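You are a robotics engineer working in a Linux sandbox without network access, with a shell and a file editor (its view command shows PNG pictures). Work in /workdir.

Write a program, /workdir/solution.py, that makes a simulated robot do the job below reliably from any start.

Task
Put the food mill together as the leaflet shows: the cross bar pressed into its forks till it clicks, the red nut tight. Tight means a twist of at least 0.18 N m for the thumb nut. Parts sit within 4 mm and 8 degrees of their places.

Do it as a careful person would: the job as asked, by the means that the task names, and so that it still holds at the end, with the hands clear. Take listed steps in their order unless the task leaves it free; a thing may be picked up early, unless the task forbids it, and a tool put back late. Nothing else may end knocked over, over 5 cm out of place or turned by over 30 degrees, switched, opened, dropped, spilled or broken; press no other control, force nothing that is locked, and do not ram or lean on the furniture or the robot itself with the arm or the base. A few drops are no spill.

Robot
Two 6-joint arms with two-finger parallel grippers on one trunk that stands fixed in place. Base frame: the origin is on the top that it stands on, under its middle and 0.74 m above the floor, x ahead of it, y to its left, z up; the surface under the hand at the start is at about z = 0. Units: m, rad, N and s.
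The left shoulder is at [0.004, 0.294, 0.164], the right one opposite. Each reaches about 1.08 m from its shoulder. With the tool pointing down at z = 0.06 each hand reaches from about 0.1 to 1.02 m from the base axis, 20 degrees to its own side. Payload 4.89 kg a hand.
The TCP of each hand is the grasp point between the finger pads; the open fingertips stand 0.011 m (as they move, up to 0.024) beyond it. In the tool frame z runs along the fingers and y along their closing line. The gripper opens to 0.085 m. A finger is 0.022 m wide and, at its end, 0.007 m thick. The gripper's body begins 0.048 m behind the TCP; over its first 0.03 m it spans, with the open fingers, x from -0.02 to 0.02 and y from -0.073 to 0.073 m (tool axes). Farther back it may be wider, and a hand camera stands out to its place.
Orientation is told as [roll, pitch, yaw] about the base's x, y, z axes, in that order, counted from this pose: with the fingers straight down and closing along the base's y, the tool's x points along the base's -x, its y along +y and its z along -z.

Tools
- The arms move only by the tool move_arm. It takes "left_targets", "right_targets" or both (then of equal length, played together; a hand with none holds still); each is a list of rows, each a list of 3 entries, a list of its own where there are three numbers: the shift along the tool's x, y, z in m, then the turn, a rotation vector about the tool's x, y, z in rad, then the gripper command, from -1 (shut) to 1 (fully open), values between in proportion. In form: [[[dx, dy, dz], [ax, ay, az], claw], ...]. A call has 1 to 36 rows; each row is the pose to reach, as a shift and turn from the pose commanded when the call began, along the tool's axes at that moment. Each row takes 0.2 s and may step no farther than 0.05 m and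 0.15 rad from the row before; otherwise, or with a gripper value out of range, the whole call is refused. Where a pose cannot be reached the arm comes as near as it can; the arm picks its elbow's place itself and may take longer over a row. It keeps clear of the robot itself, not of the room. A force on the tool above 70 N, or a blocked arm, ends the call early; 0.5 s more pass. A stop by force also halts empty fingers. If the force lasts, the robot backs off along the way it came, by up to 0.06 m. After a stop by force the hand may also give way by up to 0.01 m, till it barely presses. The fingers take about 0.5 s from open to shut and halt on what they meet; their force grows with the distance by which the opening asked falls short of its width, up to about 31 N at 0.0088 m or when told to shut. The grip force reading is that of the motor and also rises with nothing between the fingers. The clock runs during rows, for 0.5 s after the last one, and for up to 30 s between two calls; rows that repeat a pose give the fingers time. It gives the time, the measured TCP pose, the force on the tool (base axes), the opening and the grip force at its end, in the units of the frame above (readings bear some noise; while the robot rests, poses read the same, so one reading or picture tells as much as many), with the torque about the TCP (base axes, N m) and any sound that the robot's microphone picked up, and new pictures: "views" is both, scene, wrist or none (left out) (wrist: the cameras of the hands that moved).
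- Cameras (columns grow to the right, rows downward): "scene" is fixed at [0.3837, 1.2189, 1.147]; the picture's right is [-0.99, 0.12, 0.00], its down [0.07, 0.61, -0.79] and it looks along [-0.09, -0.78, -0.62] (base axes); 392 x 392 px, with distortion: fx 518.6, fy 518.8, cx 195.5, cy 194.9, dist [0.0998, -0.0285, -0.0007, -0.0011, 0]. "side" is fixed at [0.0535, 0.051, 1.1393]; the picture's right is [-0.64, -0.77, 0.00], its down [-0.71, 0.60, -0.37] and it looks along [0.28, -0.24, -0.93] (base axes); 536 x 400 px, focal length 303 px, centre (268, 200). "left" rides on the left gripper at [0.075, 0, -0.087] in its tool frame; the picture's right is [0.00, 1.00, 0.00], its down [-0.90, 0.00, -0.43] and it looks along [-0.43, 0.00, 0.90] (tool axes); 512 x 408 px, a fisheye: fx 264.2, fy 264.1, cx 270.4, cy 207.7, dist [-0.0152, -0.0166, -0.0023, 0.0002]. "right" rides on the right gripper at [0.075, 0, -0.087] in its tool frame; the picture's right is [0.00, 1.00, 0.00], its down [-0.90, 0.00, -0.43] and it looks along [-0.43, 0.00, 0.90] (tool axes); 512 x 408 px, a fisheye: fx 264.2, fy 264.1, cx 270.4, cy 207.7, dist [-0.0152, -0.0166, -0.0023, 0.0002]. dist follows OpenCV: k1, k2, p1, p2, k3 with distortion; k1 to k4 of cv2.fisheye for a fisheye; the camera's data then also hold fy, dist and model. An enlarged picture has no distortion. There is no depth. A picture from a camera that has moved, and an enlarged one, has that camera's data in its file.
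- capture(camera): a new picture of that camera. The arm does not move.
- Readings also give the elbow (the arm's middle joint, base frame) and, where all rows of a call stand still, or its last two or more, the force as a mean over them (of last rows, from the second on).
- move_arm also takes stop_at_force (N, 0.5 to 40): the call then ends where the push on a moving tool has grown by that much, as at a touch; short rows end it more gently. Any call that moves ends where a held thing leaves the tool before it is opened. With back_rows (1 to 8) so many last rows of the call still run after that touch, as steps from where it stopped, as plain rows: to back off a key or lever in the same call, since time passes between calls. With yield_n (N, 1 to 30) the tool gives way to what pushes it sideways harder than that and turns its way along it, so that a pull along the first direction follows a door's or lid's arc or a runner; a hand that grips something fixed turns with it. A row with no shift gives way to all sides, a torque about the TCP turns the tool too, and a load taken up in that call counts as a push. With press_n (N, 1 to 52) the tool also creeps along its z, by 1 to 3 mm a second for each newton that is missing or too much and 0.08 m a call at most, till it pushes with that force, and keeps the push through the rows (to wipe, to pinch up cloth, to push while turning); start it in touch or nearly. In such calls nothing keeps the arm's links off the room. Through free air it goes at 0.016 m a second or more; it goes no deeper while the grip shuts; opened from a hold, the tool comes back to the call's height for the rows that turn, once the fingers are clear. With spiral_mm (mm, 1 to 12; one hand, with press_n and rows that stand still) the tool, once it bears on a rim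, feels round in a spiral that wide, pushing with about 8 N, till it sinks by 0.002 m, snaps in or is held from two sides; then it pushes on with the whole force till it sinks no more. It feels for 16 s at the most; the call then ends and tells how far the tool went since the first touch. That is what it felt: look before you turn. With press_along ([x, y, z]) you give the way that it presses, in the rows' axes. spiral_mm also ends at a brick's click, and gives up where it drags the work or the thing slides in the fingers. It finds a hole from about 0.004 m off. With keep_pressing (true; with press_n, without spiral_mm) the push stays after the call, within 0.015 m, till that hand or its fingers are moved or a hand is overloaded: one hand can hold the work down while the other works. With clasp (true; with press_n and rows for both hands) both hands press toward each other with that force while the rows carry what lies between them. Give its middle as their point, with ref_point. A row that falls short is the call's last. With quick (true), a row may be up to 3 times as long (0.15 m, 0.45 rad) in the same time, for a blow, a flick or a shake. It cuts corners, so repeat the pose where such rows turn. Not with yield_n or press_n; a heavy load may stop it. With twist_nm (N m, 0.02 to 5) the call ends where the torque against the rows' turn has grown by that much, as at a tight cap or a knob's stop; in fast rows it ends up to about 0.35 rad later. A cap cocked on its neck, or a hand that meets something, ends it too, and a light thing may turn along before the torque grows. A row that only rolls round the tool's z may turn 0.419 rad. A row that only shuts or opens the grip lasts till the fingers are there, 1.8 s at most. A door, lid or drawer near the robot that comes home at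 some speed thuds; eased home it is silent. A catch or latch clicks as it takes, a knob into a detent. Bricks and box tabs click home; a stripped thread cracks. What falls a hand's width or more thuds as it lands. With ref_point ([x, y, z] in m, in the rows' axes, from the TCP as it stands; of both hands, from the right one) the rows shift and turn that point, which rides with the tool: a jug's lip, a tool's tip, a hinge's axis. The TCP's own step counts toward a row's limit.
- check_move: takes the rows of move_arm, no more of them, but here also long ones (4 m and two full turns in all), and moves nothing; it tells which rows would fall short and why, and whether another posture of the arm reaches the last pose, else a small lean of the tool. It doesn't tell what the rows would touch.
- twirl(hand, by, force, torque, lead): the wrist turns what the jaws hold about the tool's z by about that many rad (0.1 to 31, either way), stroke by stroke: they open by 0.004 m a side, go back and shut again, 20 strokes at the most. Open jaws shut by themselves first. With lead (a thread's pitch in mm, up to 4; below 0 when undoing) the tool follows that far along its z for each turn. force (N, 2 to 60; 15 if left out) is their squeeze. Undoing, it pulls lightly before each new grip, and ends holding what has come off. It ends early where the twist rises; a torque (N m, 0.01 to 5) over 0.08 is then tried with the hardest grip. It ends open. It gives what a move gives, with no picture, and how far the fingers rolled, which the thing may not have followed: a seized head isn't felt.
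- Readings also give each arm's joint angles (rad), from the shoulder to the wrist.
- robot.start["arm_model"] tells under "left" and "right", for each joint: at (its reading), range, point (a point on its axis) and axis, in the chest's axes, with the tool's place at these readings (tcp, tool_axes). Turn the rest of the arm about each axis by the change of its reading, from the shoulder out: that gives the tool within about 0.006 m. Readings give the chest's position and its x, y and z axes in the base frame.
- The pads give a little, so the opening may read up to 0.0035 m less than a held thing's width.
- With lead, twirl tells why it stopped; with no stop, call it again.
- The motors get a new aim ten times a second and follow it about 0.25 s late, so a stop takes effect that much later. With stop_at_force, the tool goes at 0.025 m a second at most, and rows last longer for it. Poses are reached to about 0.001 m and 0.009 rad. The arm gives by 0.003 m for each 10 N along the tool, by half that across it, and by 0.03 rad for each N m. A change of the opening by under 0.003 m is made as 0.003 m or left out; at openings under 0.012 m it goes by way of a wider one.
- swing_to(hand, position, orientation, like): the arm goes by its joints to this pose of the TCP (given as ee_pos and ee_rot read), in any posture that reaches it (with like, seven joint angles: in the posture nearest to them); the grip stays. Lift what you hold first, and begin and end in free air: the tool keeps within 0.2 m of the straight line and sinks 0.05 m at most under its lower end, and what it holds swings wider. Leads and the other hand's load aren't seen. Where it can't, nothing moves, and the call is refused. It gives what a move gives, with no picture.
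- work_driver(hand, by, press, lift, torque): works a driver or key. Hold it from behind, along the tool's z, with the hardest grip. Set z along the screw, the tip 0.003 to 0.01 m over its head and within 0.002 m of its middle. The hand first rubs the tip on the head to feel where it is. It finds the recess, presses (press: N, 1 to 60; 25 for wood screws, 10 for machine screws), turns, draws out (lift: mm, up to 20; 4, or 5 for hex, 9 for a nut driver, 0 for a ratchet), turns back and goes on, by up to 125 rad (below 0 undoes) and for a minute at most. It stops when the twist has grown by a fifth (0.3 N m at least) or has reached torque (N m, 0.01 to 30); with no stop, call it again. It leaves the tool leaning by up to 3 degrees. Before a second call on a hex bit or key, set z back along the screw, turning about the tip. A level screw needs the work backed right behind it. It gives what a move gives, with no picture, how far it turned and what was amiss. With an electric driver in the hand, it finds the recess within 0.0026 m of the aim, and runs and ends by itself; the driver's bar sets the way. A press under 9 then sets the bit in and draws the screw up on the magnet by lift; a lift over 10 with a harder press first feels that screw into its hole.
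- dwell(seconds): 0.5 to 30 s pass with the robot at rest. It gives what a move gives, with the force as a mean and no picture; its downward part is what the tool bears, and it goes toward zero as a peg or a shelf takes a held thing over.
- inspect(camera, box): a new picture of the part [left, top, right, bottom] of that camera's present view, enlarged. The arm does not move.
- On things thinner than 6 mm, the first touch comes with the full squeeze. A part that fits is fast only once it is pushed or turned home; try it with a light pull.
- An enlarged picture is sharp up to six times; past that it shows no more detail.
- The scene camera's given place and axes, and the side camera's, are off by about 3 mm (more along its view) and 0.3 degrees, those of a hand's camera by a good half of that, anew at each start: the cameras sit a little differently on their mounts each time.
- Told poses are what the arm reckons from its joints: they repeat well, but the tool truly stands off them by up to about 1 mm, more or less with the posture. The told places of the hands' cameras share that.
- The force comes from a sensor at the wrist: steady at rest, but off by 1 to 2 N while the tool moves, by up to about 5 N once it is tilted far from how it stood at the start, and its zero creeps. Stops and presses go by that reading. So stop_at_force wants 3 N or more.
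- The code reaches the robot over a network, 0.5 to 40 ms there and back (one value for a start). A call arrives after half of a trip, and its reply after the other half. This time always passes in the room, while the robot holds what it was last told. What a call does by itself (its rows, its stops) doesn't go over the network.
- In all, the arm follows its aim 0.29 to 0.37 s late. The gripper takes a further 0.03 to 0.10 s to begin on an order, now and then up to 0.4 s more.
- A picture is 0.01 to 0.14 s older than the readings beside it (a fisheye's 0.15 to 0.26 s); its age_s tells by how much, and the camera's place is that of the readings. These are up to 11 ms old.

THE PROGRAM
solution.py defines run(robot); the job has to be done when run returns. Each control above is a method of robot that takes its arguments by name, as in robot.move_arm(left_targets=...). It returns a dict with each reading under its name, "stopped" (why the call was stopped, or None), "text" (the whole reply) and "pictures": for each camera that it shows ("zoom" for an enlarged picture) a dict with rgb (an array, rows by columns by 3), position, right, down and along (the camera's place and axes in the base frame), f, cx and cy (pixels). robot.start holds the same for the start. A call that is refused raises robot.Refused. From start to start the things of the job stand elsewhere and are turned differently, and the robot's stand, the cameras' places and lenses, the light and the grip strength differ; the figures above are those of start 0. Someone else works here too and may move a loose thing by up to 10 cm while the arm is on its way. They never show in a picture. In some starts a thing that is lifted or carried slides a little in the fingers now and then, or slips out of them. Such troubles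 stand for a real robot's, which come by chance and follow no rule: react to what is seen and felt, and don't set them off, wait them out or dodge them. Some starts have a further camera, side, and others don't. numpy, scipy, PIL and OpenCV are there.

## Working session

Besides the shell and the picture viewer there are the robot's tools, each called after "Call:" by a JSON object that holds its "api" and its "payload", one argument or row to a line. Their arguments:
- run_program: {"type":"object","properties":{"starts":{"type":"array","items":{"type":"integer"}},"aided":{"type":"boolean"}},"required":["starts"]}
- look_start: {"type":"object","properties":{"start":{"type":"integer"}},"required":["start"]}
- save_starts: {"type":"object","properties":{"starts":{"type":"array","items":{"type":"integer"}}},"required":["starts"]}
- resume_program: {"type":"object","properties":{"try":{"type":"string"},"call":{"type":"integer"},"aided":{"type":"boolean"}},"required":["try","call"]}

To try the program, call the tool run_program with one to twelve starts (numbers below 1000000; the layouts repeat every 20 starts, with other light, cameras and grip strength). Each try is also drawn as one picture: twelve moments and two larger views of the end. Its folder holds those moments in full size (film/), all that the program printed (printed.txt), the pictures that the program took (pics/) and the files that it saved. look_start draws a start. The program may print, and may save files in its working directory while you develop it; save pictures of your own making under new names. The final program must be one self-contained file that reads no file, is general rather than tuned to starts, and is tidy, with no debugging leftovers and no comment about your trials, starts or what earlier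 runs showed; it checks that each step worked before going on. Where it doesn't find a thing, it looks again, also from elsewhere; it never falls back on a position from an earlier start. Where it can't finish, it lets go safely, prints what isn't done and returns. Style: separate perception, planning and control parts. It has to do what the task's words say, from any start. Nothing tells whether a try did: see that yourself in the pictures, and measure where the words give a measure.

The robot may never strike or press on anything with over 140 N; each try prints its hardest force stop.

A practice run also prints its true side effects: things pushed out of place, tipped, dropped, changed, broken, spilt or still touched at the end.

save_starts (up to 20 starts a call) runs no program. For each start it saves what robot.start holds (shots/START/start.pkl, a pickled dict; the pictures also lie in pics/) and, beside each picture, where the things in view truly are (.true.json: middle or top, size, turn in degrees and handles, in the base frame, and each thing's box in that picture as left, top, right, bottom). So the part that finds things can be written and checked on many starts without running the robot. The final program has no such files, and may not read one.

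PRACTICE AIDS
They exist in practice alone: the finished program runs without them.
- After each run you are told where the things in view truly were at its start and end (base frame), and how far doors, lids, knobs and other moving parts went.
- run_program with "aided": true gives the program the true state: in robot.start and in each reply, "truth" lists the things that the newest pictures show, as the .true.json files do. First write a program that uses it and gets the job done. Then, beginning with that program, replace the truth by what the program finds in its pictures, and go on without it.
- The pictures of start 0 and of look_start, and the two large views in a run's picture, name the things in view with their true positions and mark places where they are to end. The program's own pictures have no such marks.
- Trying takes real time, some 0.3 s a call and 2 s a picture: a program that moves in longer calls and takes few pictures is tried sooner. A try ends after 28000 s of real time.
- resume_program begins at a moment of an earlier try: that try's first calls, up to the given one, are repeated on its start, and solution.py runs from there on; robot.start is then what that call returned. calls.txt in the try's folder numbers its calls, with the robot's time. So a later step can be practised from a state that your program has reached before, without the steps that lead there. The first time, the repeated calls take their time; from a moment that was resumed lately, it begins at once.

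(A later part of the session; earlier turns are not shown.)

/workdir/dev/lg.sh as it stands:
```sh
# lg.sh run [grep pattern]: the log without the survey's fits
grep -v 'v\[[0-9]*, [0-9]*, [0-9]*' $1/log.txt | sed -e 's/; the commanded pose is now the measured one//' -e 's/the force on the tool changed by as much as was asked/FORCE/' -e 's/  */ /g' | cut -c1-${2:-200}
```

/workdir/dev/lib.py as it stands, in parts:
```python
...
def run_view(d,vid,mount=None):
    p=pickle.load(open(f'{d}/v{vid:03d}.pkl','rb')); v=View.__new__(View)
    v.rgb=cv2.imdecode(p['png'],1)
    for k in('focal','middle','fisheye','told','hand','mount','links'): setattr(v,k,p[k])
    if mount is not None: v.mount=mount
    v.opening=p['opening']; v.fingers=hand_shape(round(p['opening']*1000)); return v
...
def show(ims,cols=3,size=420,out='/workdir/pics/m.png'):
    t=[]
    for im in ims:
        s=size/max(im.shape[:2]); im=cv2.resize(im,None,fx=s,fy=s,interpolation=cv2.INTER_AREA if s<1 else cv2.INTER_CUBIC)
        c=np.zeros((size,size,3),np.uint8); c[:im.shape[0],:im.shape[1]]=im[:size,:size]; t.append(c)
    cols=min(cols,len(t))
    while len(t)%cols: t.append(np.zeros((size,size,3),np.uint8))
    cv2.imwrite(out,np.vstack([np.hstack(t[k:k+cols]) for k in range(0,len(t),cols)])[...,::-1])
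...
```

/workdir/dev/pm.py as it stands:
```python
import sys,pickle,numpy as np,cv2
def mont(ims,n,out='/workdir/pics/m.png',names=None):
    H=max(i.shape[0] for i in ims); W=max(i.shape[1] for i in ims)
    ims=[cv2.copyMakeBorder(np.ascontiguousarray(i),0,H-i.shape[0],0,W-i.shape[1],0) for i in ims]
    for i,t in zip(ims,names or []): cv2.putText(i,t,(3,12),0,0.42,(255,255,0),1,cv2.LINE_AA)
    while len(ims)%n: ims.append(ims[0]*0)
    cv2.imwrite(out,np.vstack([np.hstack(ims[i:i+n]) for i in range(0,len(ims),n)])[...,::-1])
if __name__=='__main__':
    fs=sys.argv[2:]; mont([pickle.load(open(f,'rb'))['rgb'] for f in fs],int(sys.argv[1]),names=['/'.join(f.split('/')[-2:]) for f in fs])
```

```bash
cd /workdir; grep -n "fit[0-9]* disc" runs/036_start89/log.txt | sed -n 1,60p | cut -c1-110; python - <<'E'
exec(open('/workdir/dev/lib.py').read())
d='runs/036_start89'
show([run_view(d,k).rgb for k in (13,14,15,16,19,20)],3,512)
E
```

```text
44:  fit31 disc v[0, 1, 2, 3, 4, 5] sup 0.90 p=[ 189.9 -532.9    2.5] r=[-0.1  0.   0. ] | d p=[1.9 2.1 2.5] r
45:  fit32 disc v[0, 1, 2, 3, 4, 5] sup 0.60 p=[ 460.2 -552.     0.6] r=[ 0.   0.  -0.1] | d p=[-0.8 -5.   0.6
46:  fit33 disc v[0, 1, 2, 3, 4, 5] sup 0.62 p=[ 456.  -547.1    7.9] r=[-0.6  4.6  0.1] | d p=[-5.  -0.1  7.9
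47:  fit34 disc v[0, 1, 2, 3, 4, 5] sup 0.20 p=[ 201.9 -552.    -0.5] r=[-0. -0. -0.] | d p=[-4.1  7.  -0.5] r
48:  fit35 disc v[0, 1, 2, 3, 4, 5] sup 0.90 p=[ 190.3 -531.7    4.8] r=[-0.6  0.1  0.5] | d p=[-15.7  27.3   
87:  fit58 disc v[9, 10] sup 0.96 p=[ 190.4 -532.4    1.8] r=[-0.1 -0.   0. ] | d p=[0.5 0.5 1.8] r=[-0.1 -0. 
90:  fit59 disc v[11, 12] sup 0.97 p=[ 190.8 -532.4    1.9] r=[-0.  -0.1 -2.4] | d p=[ 0.4 -0.   1.9] r=[-0.  
120:  fit69 disc v[13, 14, 15, 16, 17, 18] sup 0.56 p=[609.1 164.6  -0.1] r=[-0.  0.  0.] | d p=[-1.9  0.6 -0.
121:  fit70 disc v[13, 14, 15, 16, 17, 18] sup 0.64 p=[608.9 166.1   5.4] r=[-2.8  8.9  0.4] | d p=[-2.1  2.1 
122:  fit71 disc v[13, 14, 15, 16, 17, 18] sup 0.18 p=[611.  192.3   0. ] r=[ 0.   0.  -0.1] | d p=[ 0.  -1.7 
123:  fit72 disc v[13, 14, 15, 16, 17, 18] sup 0.56 p=[609.7 177.   19.8] r=[ 0.2 18.8 -0.2] | d p=[ -1.3 -17.
124:  fit73 disc v[13, 14, 15, 16, 17, 18] sup 0.08 p=[623.2 136.3   0. ] r=[-0. -0. -0.] | d p=[0.2 2.3 0. ] 
125:  fit74 disc v[13, 14, 15, 16, 17, 18] sup 0.40 p=[620.2 147.8  -5.8] r=[ 3.5 13.6 -0.3] | d p=[-2.8 13.8 
133:  fit76 disc v[19, 20, 21] sup 0.57 p=[ 430.4 -195.3   47. ] r=[-4.6  1.7 -3.1] | d p=[0.4 1.9 3. ] r=[-4.
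134:  fit77 disc v[19, 20, 21] sup 0.56 p=[ 430.3 -195.3   47. ] r=[-4.5  2.1 10.8] | d p=[0.8 1.8 3. ] r=[-4.
135:  fit78 disc v[19, 20, 21] sup 0.57 p=[ 430.4 -195.4   47. ] r=[-3.9  3.  27.9] | d p=[1.3 1.4 3. ] r=[-3.
136:  fit79 disc v[19, 20, 21] sup 0.56 p=[ 430.3 -195.3   47. ] r=[-3.8  3.3 39.9] | d p=[1.6 1.1 3. ] r=[-2.
137:  fit80 disc v[19, 20, 21] sup 0.57 p=[ 430.3 -195.3   47. ] r=[-3.4  3.8 55.4] | d p=[1.9 0.7 3. ] r=[-1.
138:  fit81 disc v[19, 20, 21] sup 0.57 p=[ 430.3 -195.3   47. ] r=[-2.9  4.4 71.6] | d p=[2.  0.1 3. ] r=[0.2
139:  fit82 disc v[19, 20, 21] sup 0.57 p=[ 430.4 -195.3   47. ] r=[-2.2  4.9 88.1] | d p=[ 1.9 -0.4  3. ] r=[
140:  fit83 disc v[19, 20, 21] sup 0.57 p=[ 430.1 -195.2   46.9] r=[-2.4  4.9 98.4] | d p=[ 1.9 -0.7  2.9] r=[
141:  fit84 disc v[19, 20, 21] sup 0.57 p=[ 430.3 -195.3   47. ] r=[ -1.    5.7 116.4] | d p=[ 1.5 -1.3  3. ] 
142:  fit85 disc v[19, 20, 21] sup 0.60 p=[ 430.5 -195.6   47. ] r=[  0.5   5.6 131.6] | d p=[ 0.8 -1.6  3. ] 
143:  fit86 disc v[19, 20, 21] sup 0.56 p=[ 430.2 -195.3   46.9] r=[  0.1   6.5 146.5] | d p=[ 0.8 -1.8  2.9] 
144:  fit87 disc v[19, 20, 21] sup 0.56 p=[ 430.3 -195.3   47. ] r=[  1.3   6.9 161.3] | d p=[ 0.2 -2.   3. ] 
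145:  fit88 disc v[19, 20, 21] sup 0.57 p=[ 430.4 -195.3   47. ] r=[  2.5   7.  175.1] | d p=[-0.4 -1.9  3. ] 
146:  fit89 disc v[19, 20, 21] sup 0.57 p=[ 430.4 -195.3   47. ] r=[  -3.5   -6.3 -167.6] | d p=[-0.9 -1.7  3.
147:  fit90 disc v[19, 20, 21] sup 0.57 p=[ 430.3 -195.3   47. ] r=[  -3.7   -5.6 -154.6] | d p=[-1.3 -1.5  3.
148:  fit91 disc v[19, 20, 21] sup 0.59 p=[ 430.4 -195.4   47. ] r=[  -4.3   -4.4 -140.1] | d p=[-1.6 -1.   3.
149:  fit92 disc v[19, 20, 21] sup 0.60 p=[ 430.4 -195.5   47. ] r=[  -4.5   -3.3 -123.8] | d p=[-1.8 -0.5  3.
150:  fit93 disc v[19, 20, 21] sup 0.57 p=[ 430.4 -195.3   47. ] r=[  -4.9   -3.1 -111.2] | d p=[-2.  -0.1  3.
151:  fit94 disc v[19, 20, 21] sup 0.58 p=[ 430.4 -195.4   47. ] r=[ -4.9  -2.  -92.4] | d p=[-1.9  0.4  3. ] 
152:  fit95 disc v[19, 20, 21] sup 0.57 p=[ 430.4 -195.3   47. ] r=[ -5.1  -1.5 -77.4] | d p=[-1.7  0.9  3. ] 
153:  fit96 disc v[19, 20, 21] sup 0.56 p=[ 430.3 -195.3   47. ] r=[ -5.1  -1.2 -65.3] | d p=[-1.5  1.3  3. ] 
154:  fit97 disc v[19, 20, 21] sup 0.64 p=[ 428.7 -196.8   47. ] r=[  1.   -3.  -51.9] | d p=[-1.1 -0.6  3. ] 
155:  fit98 disc v[19, 20, 21] sup 0.57 p=[ 430.3 -195.3   47. ] r=[ -4.9   0.4 -32.1] | d p=[-0.7  1.8  3. ] 
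156:  fit99 disc v[19, 20, 21] sup 0.56 p=[ 430.3 -195.3   47. ] r=[ -4.8   1.  -18.1] | d p=[-0.1  2.   3. ] 
185:  fit111 disc v[26, 28] sup 0.36 p=[ 428.4 -197.7   47.1] r=[  1.  -3. -52.] | d p=[ 0.4 -0.7  0. ] r=[0. 
240:  fit132 disc v[41, 43] sup 0.40 p=[ 428.9 -195.8   46.3] r=[  1.  -3. -52.] | d p=[-0.8  0.4  0. ] r=[0. 
```

View /workdir/pics/m.png

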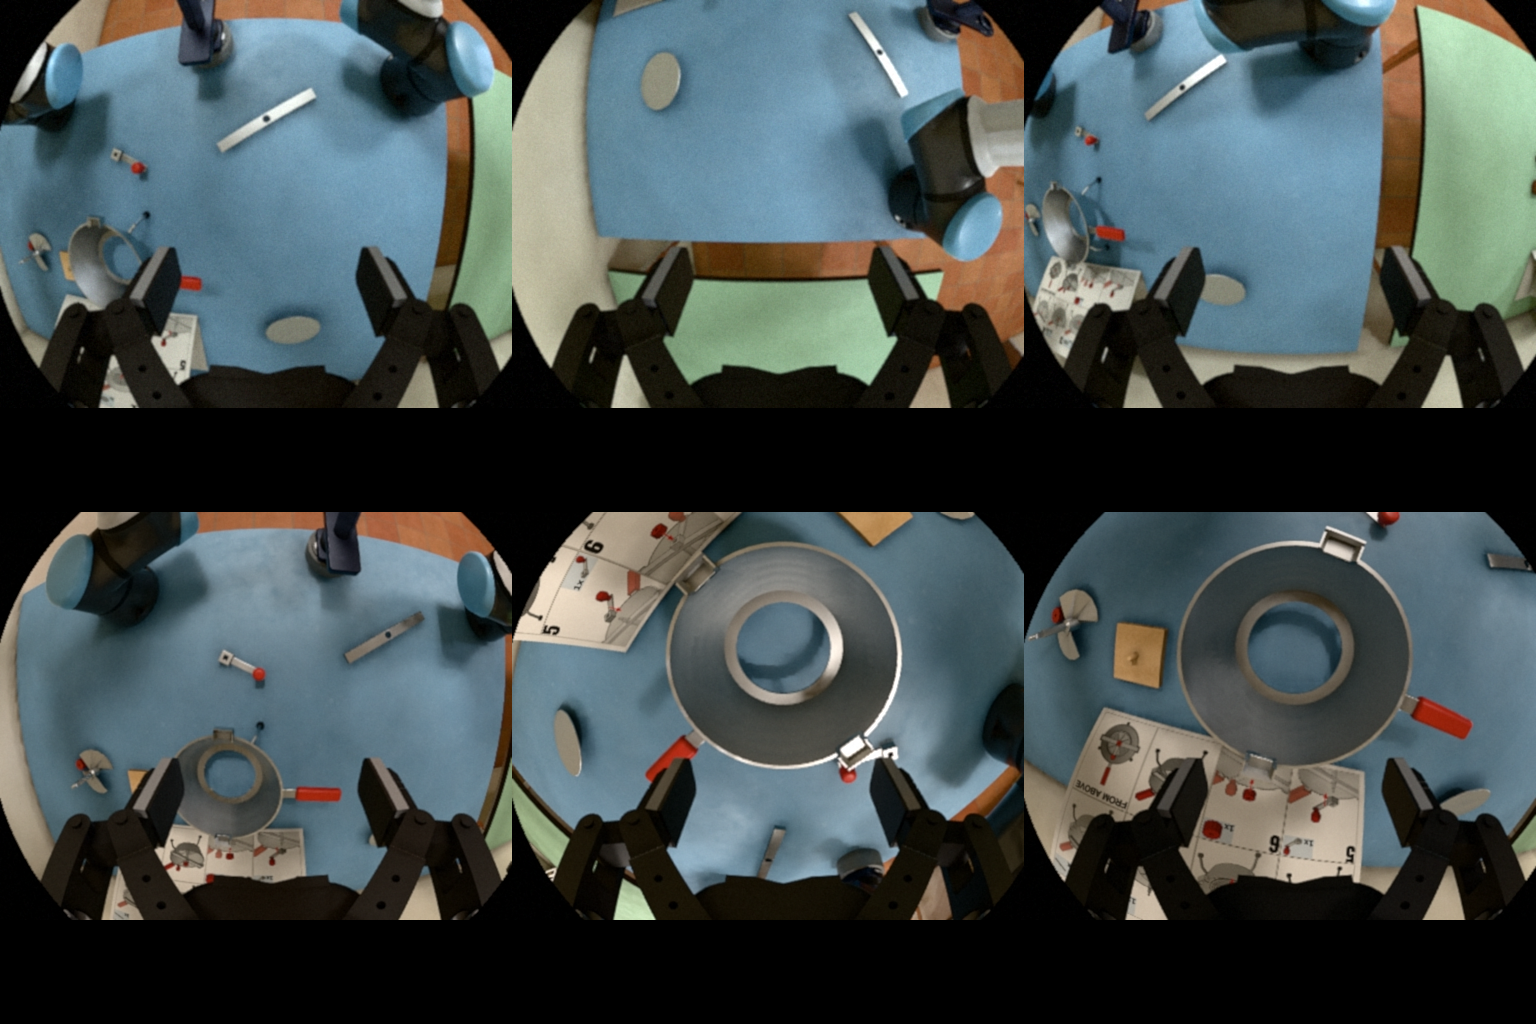

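```bash
cd /workdir; sh dev/lg.sh runs/036_start87 200 | sed 's/head pan.*//' | awk '/Done: fit the nut/{p=1} p' | cut -c1-200 | head -50
```

```text
## Done: fit the nut.
> tighten_nut
c188 t396 move l n3 p=[222. 137. 259.6] F=[ 0.3 0.3 -1.2] open=0.0 
c189 t401 move l n22 p=[320.8 97.3 209.3] F=[ 1.4 0.5 -2.2] open=0.0 
c190 t404 move l n7 p=[345.7 89.7 183.8] F=[ 1.5 0.6 -2.5] open=0.0 
c191 t408 move l n9 {'stop_at_force': 5} p=[282.1 106.7 160.1] F=[ 2.5 0.5 -2.6] open=0.0 
c192 t409 move r n3 p=[ 488.4 -285.7 350.3] F=[ 0.4 -0.2 0.2] open=39.9 
c193 t414 move r n20 p=[241.2 112.2 265.1] F=[ 0.9 -0.6 -0.1] open=39.9 right hand out of reach, approached as far as the arm can: row 17 (row 17: the arm would meet the other arm; short by 0.016 m an
c194 t415 move r n5 p=[240. 109.7 265.9] F=[ 0.4 -0.1 0.6] open=39.9 right hand out of reach, approached as far as the arm can: row 2 (row 2: the arm would meet the other arm; short by 0.017 m and 0.0
## Trying again: the right arm didn't get through: it fell short.
> recover nut
> free_hands
> survey bowl nut
c195 t419 move r n19 p=[ 489.1 -285.9 349.6] F=[ 0.8 -0.3 0.2] open=39.9 
c196 t421 move l n3 p=[282.2 106.7 160.1] F=[ 2.4 0.5 -2.5] open=85.2 
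c197 t424 move l n12 p=[280.3 119.1 400.4] F=[ 0.2 0.2 -0.7] open=85.2 
c199 t427 move l n10 p=[329.5 340.2 419.7] F=[ 0.4 -0.2 -0.2] open=85.2 
c201 t431 move l n12 p=[489. 286.4 350.7] F=[-0.1 0.2 0.2] open=85.2 
c202 t432 move r n3 p=[ 489.1 -285.8 349.6] F=[0.3 0.3 0.3] open=84.9 
c203 t435 move r n11 p=[ 280.5 -120.4 400.6] F=[ 1.1 -0.6 0.1] open=84.9 
c205 t439 move r n17 p=[ 360.3 -359.1 420.3] F=[0.7 0. 0.3] open=84.9 
c207 t443 move r n17 p=[ 329.9 -339.9 420.2] F=[ 0.5 -0.3 0.3] open=84.9 
> tighten_nut
c209 t450 move r n3 p=[ 329.9 -339.9 420.2] F=[ 0.9 -0.7 -0.2] open=0.0 
c210 t455 move r n20 p=[345.6 88.9 184. ] F=[ 1.6 -1.2 -0.3] open=0.0 
c211 t459 move r n10 {'stop_at_force': 5} p=[282.2 106.4 160.3] F=[ 1.4 -1.6 -0.8] open=0.0 
c212 t461 move l n3 p=[488.9 286.4 350.7] F=[0. 0.6 0.4] open=40.5 
c213 t465 move l n14 p=[204.9 127.8 239.6] F=[-0.1 0.5 0.6] open=40.5 
> sits nut left
 fit124 bowl v[74] sup 0.88 p=[205.9 127.4 -1.8] r=[ -0.1 0.1 -92.3] | d p=[-0.2 1.2 -0.3] r=[-0. -0. -0.1]
 fit125 nut v[74, 75] sup 0.90 p=[203.9 127. 152.3] r=[ 1.1 -1.8 -16.6] | d p=[-2.3 -0.7 -0.1] r=[ 0.1 -0.6 0.6]
 fit126 nut v[74, 75] sup 0.95 p=[204.6 127. 150.3] r=[ 0.5 -1.2 -16.9] | d p=[-1.7 -0.6 -2.2] r=[-0.6 -0.1 0.3]
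c216 t467 move l n3 p=[204.1 126.8 209.2] F=[-0.1 0.1 0.2] open=40.5 
c217 t470 move l n8 {'stop_at_force': 5} p=[204.4 126.6 179.8] F=[0.2 0.5 0.1] open=40.5 
c218 t534 twir l n0 {'by': 20, 'lead': 1.0, 'torque': 0.27} p=[206.1 128. 177.2] F=[-0.5 0. 0.3] open=40.5 fingers rolled: 19.024 | strokes: 7
c219 t595 twir l n0 {'by': 20, 'lead': 1.0, 'torque': 0.27} p=[206.3 127.9 173.7] F=[0.2 0.4 0.1] open=40.5 fingers rolled: 15.708 | strokes: 6
c220 t653 twir l n0 {'by': 20, 'lead': 1.0, 'torque': 0.27} p=[206.7 128.1 172.5] F=[0.5 0.5 0.1] open=39.9 fingers rolled: 6.632 | strokes: 6 | stopped: the twist at the wrist rose to the torque aske
c221 t654 move l n3 p=[206.7 128.1 172.5] F=[0.1 0.4 0.3] open=44.7 
c222 t656 move l n5 p=[207.7 127.8 252.4] F=[0. 0.2 0. ] open=44.7 
c223 t658 move r n5 p=[345.7 89.6 184.4] F=[ 0.7 -1.2 -0.1] open=0.0 
> sits nut left
 fit127 bowl v[76] sup 0.87 p=[205.5 127.3 -2.1] r=[ -0.1 0.1 -92.1] | d p=[ 0. -0.5 -0.3] r=[-0. 0. 0.2]
 fit128 nut v[76, 77] sup 0.54 p=[206.6 128.5 145.7] r=[ -1.7 1.9 -11.7] | d p=[ 2.6 2.3 -0. ] r=[-2. 1.6 4.8]
 fit129 nut v[76, 77] sup 0.94 p=[207.7 128.1 143.8] r=[ 0. 1.1 -8.3] | d p=[ 3.8 2.3 -1.9] r=[-0.2 1.1 8.1]
## Done: tighten the nut.
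> free_hands
c226 t663 move l n15 p=[487.4 286.8 350.1] F=[-0.1 0.2 0.2] open=44.7 
c227 t666 move r n16 p=[ 489.3 -285.9 351. ] F=[ 0.7 -0.2 -0.3] open=0.0 
```

```bash
cd /workdir; sh dev/lg.sh runs/036_start97 230 | sed 's/head pan.*//' | awk '/Done: fit the crank/{p=1} p' | grep -E "^##|^>|plan|twir|paddle v|nut v|bowl v|stopped" | cut -c1-200 | head -150
```

```text
## Done: fit the crank.
> mount nut
 plan nut right fit rest [ 0. -0.1] tilt 0 grip [ 0. 0. 27.1] 0.7s
> grasp nut right
 fit129 nut v[64, 65] sup 0.99 p=[ 439.4 -565.9 0.4] r=[-0. 0. 11.3] | d p=[2.2 0.5 0.4] r=[-0. 0. 11.7]
 fit130 nut v[66, 67] sup 0.97 p=[ 439.4 -565.9 0.3] r=[ 0. 0. 11.4] | d p=[0. 0.1 0.3] r=[0. 0. 0.1]
> insert
> aim
c198 t446 move r n22 p=[ 517.9 -396.1 144.3] F=[ 2. -1. -0.7] open=0.0 stopped in row 11 (right hand): the held thing left the tool
## Trying again: something slipped out of the right hand.
> recover nut
> free_hands
> survey bowl nut
> mount nut
 plan nut right move rest [ 0. -0.1] tilt 56 grip [-15.4 -4.1 25.7] 0.1s
> grasp nut right
 fit137 nut v[74, 75] sup 0.50 p=[ 524.8 -471.7 13. ] r=[ 106.4 50.6 -115.9] | d p=[-1.9 -3. 0.7] r=[-0. 0. -4.7]
 fit138 nut v[74, 75] sup 0.86 p=[ 524.1 -471.6 14.2] r=[ 106.1 61.3 -120.8] | d p=[-1. -5.4 2. ] r=[-9.3 -1.5 -4.8]
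 fit139 nut v[76, 77] sup 0.44 p=[ 525.6 -471.7 12.8] r=[ 108.1 49.1 -117.1] | d p=[-1.7 2.4 0.5] r=[-0. -0. -1.9]
 fit140 nut v[76, 77] sup 0.88 p=[ 524.2 -471.7 14.1] r=[ 106. 61.2 -121.1] | d p=[-0. 0.1 0. ] r=[ 0.1 -0.1 -0.1]
> set_down
 fit141 nut v[78, 79] sup 0.89 p=[ 458.8 -599.7 36.7] r=[ 0.5 1.2 149.1] | d p=[ 2.6 -0.2 0.1] r=[-0.2 0.7 1.3]
 fit142 nut v[78, 79] sup 0.89 p=[ 458.8 -599.7 36.7] r=[ 0.5 1. 149. ] | d p=[ 2.6 -0.3 0.1] r=[-0.4 0.7 1.3]
c231 t515 move r n10 {'stop_at_force': 4} p=[ 479.3 -605.3 24.9] F=[ 1.6 -0.4 -1.2] open=26.7 stopped in row 10 (right hand): FORCE; the commanded pose now lies on the row's line, as far along as the 
> mount nut
 plan nut right fit rest [ 0. -0.1] tilt 0 grip [ 0. 0. 27.1] 0.7s
> grasp nut right
 fit143 nut v[80, 81] sup 0.95 p=[ 460.6 -601.4 0.5] r=[ 0.1 0. 149.9] | d p=[-1.2 0.4 0.5] r=[ 0. -0.1 -0. ]
 fit144 nut v[82, 83] sup 0.91 p=[ 460.6 -601.3 0.5] r=[ 0.1 0.1 149.9] | d p=[ 0.1 -0. 0.5] r=[ 0.1 -0. -0. ]
> insert
> aim
 fit145 nut v[84, 85] sup 0.73 p=[ 449.5 -193.2 178.8] r=[ 0. 0.3 -71.2] | d p=[-0.3 0. 0.1] r=[ 0.1 0.3 -0.1]
 fit146 nut v[84, 85] sup 0.74 p=[ 449.5 -193.2 178.7] r=[ -0.1 0.3 -71.3] | d p=[-0.4 0. 0.1] r=[ 0.2 0.3 -0. ]
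 fit147 bowl v[84] sup 0.88 p=[ 430.4 -184.7 -0.1] r=[-0. 0. 4.] | d p=[0.7 1.2 0.3] r=[ 0. -0. -0.3]
 fit148 paddle v[84, 86] sup 0.72 p=[ 430.4 -183.3 47. ] r=[ 1.1 -1.5 62.7] | d p=[-1. 0.8 0.2] r=[ 0. -1.6 -0.6]
> sits nut right
 fit149 bowl v[87] sup 0.87 p=[ 430.4 -184.9 -0.1] r=[-0. 0. 4.1] | d p=[-0. -0.2 -0. ] r=[0. 0. 0.1]
 fit150 nut v[87, 88] sup 0.75 p=[ 428.3 -185.2 151.9] r=[ 4.2 -4.3 -72.2] | d p=[-1.5 -0.4 -0.1] r=[ 5.5 -1. -0.9]
 fit151 nut v[87, 88] sup 0.84 p=[ 429.4 -185.6 147.8] r=[ 5.7 0.2 -71.9] | d p=[-0.8 0.6 -4.2] r=[ 4.3 3.3 -0.6]
## Done: fit the nut.
> tighten_nut
> sits nut right
 fit152 bowl v[89] sup 0.85 p=[ 431. -184.7 -0. ] r=[-0. 0. 4.] | d p=[0.5 0.1 0.1] r=[ 0. 0. -0.1]
 fit153 nut v[89, 90] sup 0.90 p=[ 428.9 -185.9 147.8] r=[ 6.2 0.8 -71.8] | d p=[ 0.2 -1.1 0. ] r=[0. 0.7 0.2]
 fit154 nut v[89, 90] sup 0.91 p=[ 428.9 -185.9 147.9] r=[ 6.2 0.8 -71.7] | d p=[ 0.2 -1.1 0.1] r=[-0. 0.7 0.2]
c266 t643 twir r n0 {'by': 20, 'lead': 1.0, 'torque': 0.27} p=[ 431.3 -184.4 179. ] F=[ 1.5 0.1 -1.5] open=40.5 fingers rolled: 19.722 | strokes: 7
c267 t704 twir r n0 {'by': 20, 'lead': 1.0, 'torque': 0.27} p=[ 431.3 -184.6 179.7] F=[ 1.4 0.2 -1.7] open=40.5 fingers rolled: 15.708 | strokes: 6
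c268 t765 twir r n0 {'by': 20, 'lead': 1.0, 'torque': 0.27} p=[ 431.6 -183.9 178.9] F=[ 0.1 0.2 -0.7] open=39.5 fingers rolled: 15.708 | strokes: 6
c269 t826 twir r n0 {'by': 20, 'lead': 1.0, 'torque': 0.27} p=[ 431. -185.7 179.3] F=[ 1.2 1.1 -0.6] open=39.5 fingers rolled: 15.708 | strokes: 6
c270 t886 twir r n0 {'by': 20, 'lead': 1.0, 'torque': 0.27} p=[ 431.9 -185.7 179.1] F=[ 0.7 0.6 -0.9] open=40.5 fingers rolled: 15.708 | strokes: 6
> sits nut right
 fit155 bowl v[91] sup 0.86 p=[ 430.4 -185. -0.1] r=[-0. 0. 4.] | d p=[-0.6 -0.3 -0. ] r=[ 0. -0. 0.]
 fit156 nut v[91, 92] sup 0.76 p=[ 427.9 -184.6 146. ] r=[ -1. -3.8 -74.8] | d p=[-1.7 0.1 0. ] r=[ 1.3 -3.5 -3. ]
 fit157 nut v[91, 92] sup 0.83 p=[ 429.2 -184. 148.2] r=[ 0.5 -5.3 -74.5] | d p=[-1.9 1.5 2.2] r=[ 3.2 -3.7 -2.7]
## The nut doesn't catch this way up; turning it over.
> mount nut
 plan nut right move rest [ 0. -0.1] tilt 34 grip [-12. -3.2 -4.9] 0.2s
> grasp nut right
 fit158 nut v[93, 94] sup 0.00 p=[ 427.9 -184.6 16. ] r=[109.3 143. -0. ] | d p=[ 0. -0. 0.] r=[-0. -0. 0.]
 fit159 nut v[93, 94] sup 0.83 p=[ 427.5 -181.6 162.8] r=[106. 139.5 1.6] | d p=[-2.1 1.5 0.9] r=[2.3 0.2 0.3]
 fit160 bowl v[93] sup 0.75 p=[ 430.8 -183.4 -0. ] r=[-0. 0. 3.7] | d p=[ 0.5 1.6 -0. ] r=[-0. 0. -0.3]
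 fit161 nut v[95, 96] sup 0.00 p=[ 428.8 -182.2 16. ] r=[108.9 143.3 -0. ] | d p=[ 0. -0. 0.] r=[-0. -0. 0.]
 fit162 nut v[95, 96] sup 0.77 p=[ 427.5 -181.8 163.1] r=[106. 139.4 1.4] | d p=[ 0.2 -0.1 0.3] r=[-0. -0.1 -0.1]
 fit163 nut v[95, 96] sup 0.18 p=[271.9 66. 0.1] r=[-0. 0. -0.1] | d p=[0.9 1. 0.1] r=[-0. 0. -0.1]
 fit164 nut v[95, 96] sup 0.14 p=[276.2 65.9 -5.7] r=[-0.4 1.8 -0.3] | d p=[ 5.2 0.9 -5.7] r=[-0.4 1.8 -0.3]
 fit165 nut v[95, 96] sup 0.14 p=[267.3 63. 12.3] r=[-69.4 63.5 50.6] | d p=[ 0.2 -0.3 -0. ] r=[0. 0. 0.1]
 fit166 nut v[95, 96] sup 0.14 p=[265.2 61.6 9.4] r=[-68.9 63.1 50. ] | d p=[-1.7 0.8 -2.8] r=[-0.3 -0.6 -0.5]
 fit167 nut v[95, 96] sup 0.18 p=[307.5 74.7 12.2] r=[ 102.8 53.9 -113.3] | d p=[-2.2 0.5 -0. ] r=[-0. -0. 0.3]
 fit168 nut v[95, 96] sup 0.32 p=[292. 67. 2.5] r=[ 104.2 57.5 -105.8] | d p=[ 13.8 1.4 -10.4] r=[0.1 4.9 4.2]
 fit169 bowl v[95] sup 0.72 p=[ 430.7 -183.3 0.3] r=[-0. 0. 3.6] | d p=[0.5 1.7 0.3] r=[-0. 0. -0.4]
> set_down
 fit170 nut v[97, 98] sup 0.76 p=[ 503.9 -595.3 47.9] r=[ 100.1 56.3 -110.2] | d p=[ 1.8 -0.1 0.3] r=[-0.1 -0.3 0.7]
 fit171 nut v[97, 98] sup 0.80 p=[ 503.6 -595.5 47. ] r=[ 100.6 57.8 -111.3] | d p=[ 1.2 -0.1 1.1] r=[-1.5 -0.6 -0.3]
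c294 t936 move r n10 {'stop_at_force': 4} p=[ 509.5 -590. 26.5] F=[ 2.2 -0.3 -1.2] open=27.2 stopped in row 9 (right hand): FORCE; the commanded pose now lies on the row's line, as far along as the to
> mount nut
 plan nut right move rest [ 0. -0.1] tilt 56 grip [-12.6 -3.4 25.7] 0.1s
> grasp nut right
 fit172 nut v[99, 100] sup 0.42 p=[ 508.4 -594.7 12.7] r=[ 97.4 58.5 -109.2] | d p=[-2.8 2.2 0.4] r=[ 0. -0. 2.2]
 fit173 nut v[99, 100] sup 0.93 p=[ 508.8 -595.2 13.8] r=[ 101.3 41.8 -101.6] | d p=[-3.5 5.5 -1.2] r=[14.4 3.8 -0.5]
 fit174 nut v[101, 102] sup 0.39 p=[ 508.9 -594.8 12.6] r=[ 92.8 61.9 -105.7] | d p=[ 0.1 -2.2 0.4] r=[ 0. -0. 8.1]
 fit175 nut v[101, 102] sup 0.90 p=[ 509.2 -595.4 13.7] r=[ 101.4 41.8 -101.5] | d p=[-0.2 0.4 -0.2] r=[ 0. 0.1 -0. ]
> set_down
c308 t962 move r n22 p=[ 482.9 -606.7 68.7] F=[ 1.2 0.4 -1.5] open=0.0 stopped in row 12 (right hand): the held thing left the tool
## Trying again: something slipped out of the right hand.
> recover nut
> free_hands
> survey bowl nut
> mount nut
 plan nut right fit rest [ 0. -0.1] tilt 0 grip [ 0. 0. 27.1] 0.7s
> grasp nut right
 fit182 nut v[109, 110] sup 0.94 p=[ 452. -604.9 0.5] r=[ 0. 0. 11.6] | d p=[ 3.1 -0.9 0.5] r=[ 0. 0. 11.6]
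 fit183 nut v[111, 112] sup 0.91 p=[ 451.9 -605. 0.5] r=[ 0.1 -0. 11.6] | d p=[-0. -0.2 0.5] r=[ 0.1 -0. 0.1]
> insert
> aim
 fit184 nut v[113, 114] sup 0.75 p=[ 445.1 -176.5 178.3] r=[-0.2 1. 18.3] | d p=[-0. -0.4 0.1] r=[-0.1 0.5 0.1]
 fit185 nut v[113, 114] sup 0.75 p=[ 445.2 -176.4 178.2] r=[ 0. 1. 18.4] | d p=[-0.1 -0.3 0.3] r=[-0.3 0.4 -0. ]
 fit186 bowl v[113] sup 0.86 p=[ 430.5 -185.1 -0.2] r=[-0.1 0. 3.9] | d p=[0.4 0.4 0.4] r=[-0. 0. -0.5]
 fit187 paddle v[113, 115] sup 0.39 p=[ 429.7 -182.4 47. ] r=[ 0. -0.5 62. ] | d p=[ 0.8 1.4 -0. ] r=[-0.4 1.3 -0.6]
## Trying again: the paddle doesn't show where it was fitted.
> recover nut
> free_hands
> set_down
 fit188 nut v[116, 117] sup 0.83 p=[221.8 0.5 33.8] r=[-0.2 -0.4 42.5] | d p=[-0.3 0. 0.2] r=[ -0.1 -0.3 -12.7]
 fit189 nut v[116, 117] sup 0.84 p=[221.8 0.6 33.6] r=[-0.1 -0.3 42.6] | d p=[-0.4 -0. 0.4] r=[ -0.2 -0.3 -12.8]
> survey bowl nut
> mount nut
 plan nut right fit rest [ 0. -0.1] tilt 0 grip [ 0. 0. 27.1] 1.2s
> grasp nut right
 fit193 nut v[124, 125] sup 0.91 p=[219.7 0. 0. ] r=[ 0. -0. 30.2] | d p=[ 1.2 -0.6 0. ] r=[ 0. -0. 0.1]
 fit194 nut v[126, 127] sup 0.90 p=[219.7 0.1 0.3] r=[ 0.1 -0.1 30.2] | d p=[0. 0.1 0.3] r=[ 0. -0.1 -0. ]
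> insert
> aim
 fit195 nut v[128, 129] sup 0.75 p=[ 448.6 -181.5 178.9] r=[ 0.4 -0.4 11.5] | d p=[-0.5 -0.1 -0.4] r=[ 0.1 -0.5 -8.4]
 fit196 nut v[128, 129] sup 0.75 p=[ 448.5 -181.6 179.1] r=[ 0.4 -0.3 11.5] | d p=[-0.3 -0.1 -0.6] r=[ 0. -0.4 -8.4]
 fit197 bowl v[128] sup 0.85 p=[ 430.5 -184.9 -0.1] r=[-0. 0. 4.1] | d p=[0.5 0.8 0.4] r=[-0. -0. -0.3]
 fit198 paddle v[128, 130] sup 0.52 p=[ 430.8 -181.6 47.3] r=[ 0. -1.3 61.7] | d p=[1.9 0.6 0.2] r=[-0.8 0.7 -1. ]
> sits nut right
 fit199 bowl v[131] sup 0.85 p=[ 430.6 -185.1 -0.1] r=[-0. 0. 4.1] | d p=[ 0.1 -0.2 -0.1] r=[-0. 0. 0.1]
 fit200 nut v[131, 132] sup 0.73 p=[ 426.2 -183.4 151.9] r=[-0.8 -0.7 5. ] | d p=[-2.6 -0.3 -0.1] r=[-0.8 -0.7 1.9]
 fit201 nut v[131, 132] sup 0.83 p=[ 428.6 -183.3 148.1] r=[-1.9 -4. 4.9] | d p=[-0.2 -0.4 -3.9] r=[-2. -3.9 1.8]
## Done: fit the nut.
> tighten_nut
> sits nut left
 fit202 bowl v[133] sup 0.85 p=[ 430.8 -184.7 -0.7] r=[-0. 0. 3.8] | d p=[ 0.2 0.4 -0.5] r=[ 0. 0. -0.3]
 fit203 nut v[133, 134] sup 0.90 p=[ 429.4 -182.7 147.5] r=[-3. -5.7 4.4] | d p=[ 0.6 0.1 -0.1] r=[-1.2 -1.7 -0.3]
 fit204 nut v[133, 134] sup 0.91 p=[ 429.9 -183.2 145.4] r=[-2.9 -5.6 4.5] | d p=[ 1. -0.3 -2.2] r=[-1.1 -1.6 -0.2]
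c394 t1200 twir l n0 {'by': 20, 'lead': 1.0, 'torque': 0.27} p=[ 432.1 -183.9 181. ] F=[-0.2 -0.1 -0.9] open=40.8 fingers rolled: 18.5 | strokes: 7
c395 t1261 twir l n0 {'by': 20, 'lead': 1.0, 'torque': 0.27} p=[ 431. -184.6 182.2] F=[ 0.2 0.2 -0.3] open=40.5 fingers rolled: 15.708 | strokes: 6
c396 t1328 twir l n0 {'by': 20, 'lead': 1.0, 'torque': 0.27} p=[ 430.1 -184.3 183.6] F=[ 0.4 -0.2 -0.6] open=40.5 fingers rolled: 15.708 | strokes: 6
c397 t1330 twir l n0 {'by': 20, 'lead': 1.0, 'torque': 0.27} p=[ 430.2 -184.7 186.1] F=[ 0.1 -0.1 -0.3] open=0.0 fingers rolled: 0.0 | strokes: 0 | stopped: the jaws are shut, and hold nothing
c398 t1332 twir l n0 {'by': 20, 'lead': 1.0, 'torque': 0.27} p=[ 430.2 -184.7 186.1] F=[ 0.1 -0.4 -0.1] open=0.0 fingers rolled: 0.0 | strokes: 0 | stopped: the jaws are shut, and hold nothing
> sits nut left
 fit205 bowl v[135] sup 0.89 p=[ 429.3 -186. -1. ] r=[-0.1 0. 3.9] | d p=[-1.6 -1.2 -0.3] r=[-0. -0. 0.]
 fit206 nut v[135, 136] sup 0.88 p=[ 429.1 -187. 145.6] r=[ 0.6 2.6 10.5] | d p=[ 1.1 -3.1 -0.1] r=[0.8 2.6 6.1]
 fit207 nut v[135, 136] sup 0.89 p=[ 428.9 -187.1 145.2] r=[-0.1 3.2 10.6] | d p=[ 0.8 -3.2 -0.5] r=[0. 3.2 6.2]
## The nut doesn't catch this way up; turning it over.
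> mount nut
 plan nut right move rest [ 0. -0.1] tilt -45 grip [-14.2 -3.8 -3. ] 0.1s
> grasp nut right
 fit208 nut v[137, 138] sup 0.00 p=[ 429.1 -187. 16. ] r=[-16.5 179.2 0. ] | d p=[0. 0. 0.] r=[0. 0. 0.]
 fit209 nut v[137, 138] sup 0.85 p=[ 430.6 -185.6 163.4] r=[ 16.6 -175.8 0.1] | d p=[0.6 1.2 1.9] r=[-0.6 0.9 0.3]
 fit210 nut v[139, 140] sup 0.00 p=[ 429.6 -185.7 16. ] r=[-16.9 179.2 0. ] | d p=[0. 0. 0.] r=[-0. 0. 0.]
 fit211 nut v[139, 140] sup 0.83 p=[ 430.5 -185.6 163.3] r=[ 16.8 -176.1 -0. ] | d p=[ 0. 0. -0.2] r=[ 0. -0.4 0.1]
> set_down
 fit212 nut v[141, 142] sup 0.69 p=[ 538.9 -556.8 48.5] r=[-70.9 60.1 46.7] | d p=[-1.8 0.7 -0. ] r=[ 0.1 -0.3 -6.2]
 fit213 nut v[141, 142] sup 0.77 p=[ 539.2 -555.2 48.3] r=[-74. 64.1 43.4] | d p=[-2.5 0.6 2. ] r=[ 1.6 4.9 -5.6]
c423 t1381 move r n10 {'stop_at_force': 4} p=[ 536.5 -564.8 27.3] F=[ 0.9 -1. 0.8] open=26.7 stopped in row 10 (right hand): FORCE; the commanded pose now lies on the row's line, as far along as the t
> mount nut
 plan nut right move rest [ 0. -0.1] tilt 56 grip [-13.7 -3.7 25.7] 0.1s
> grasp nut right
```

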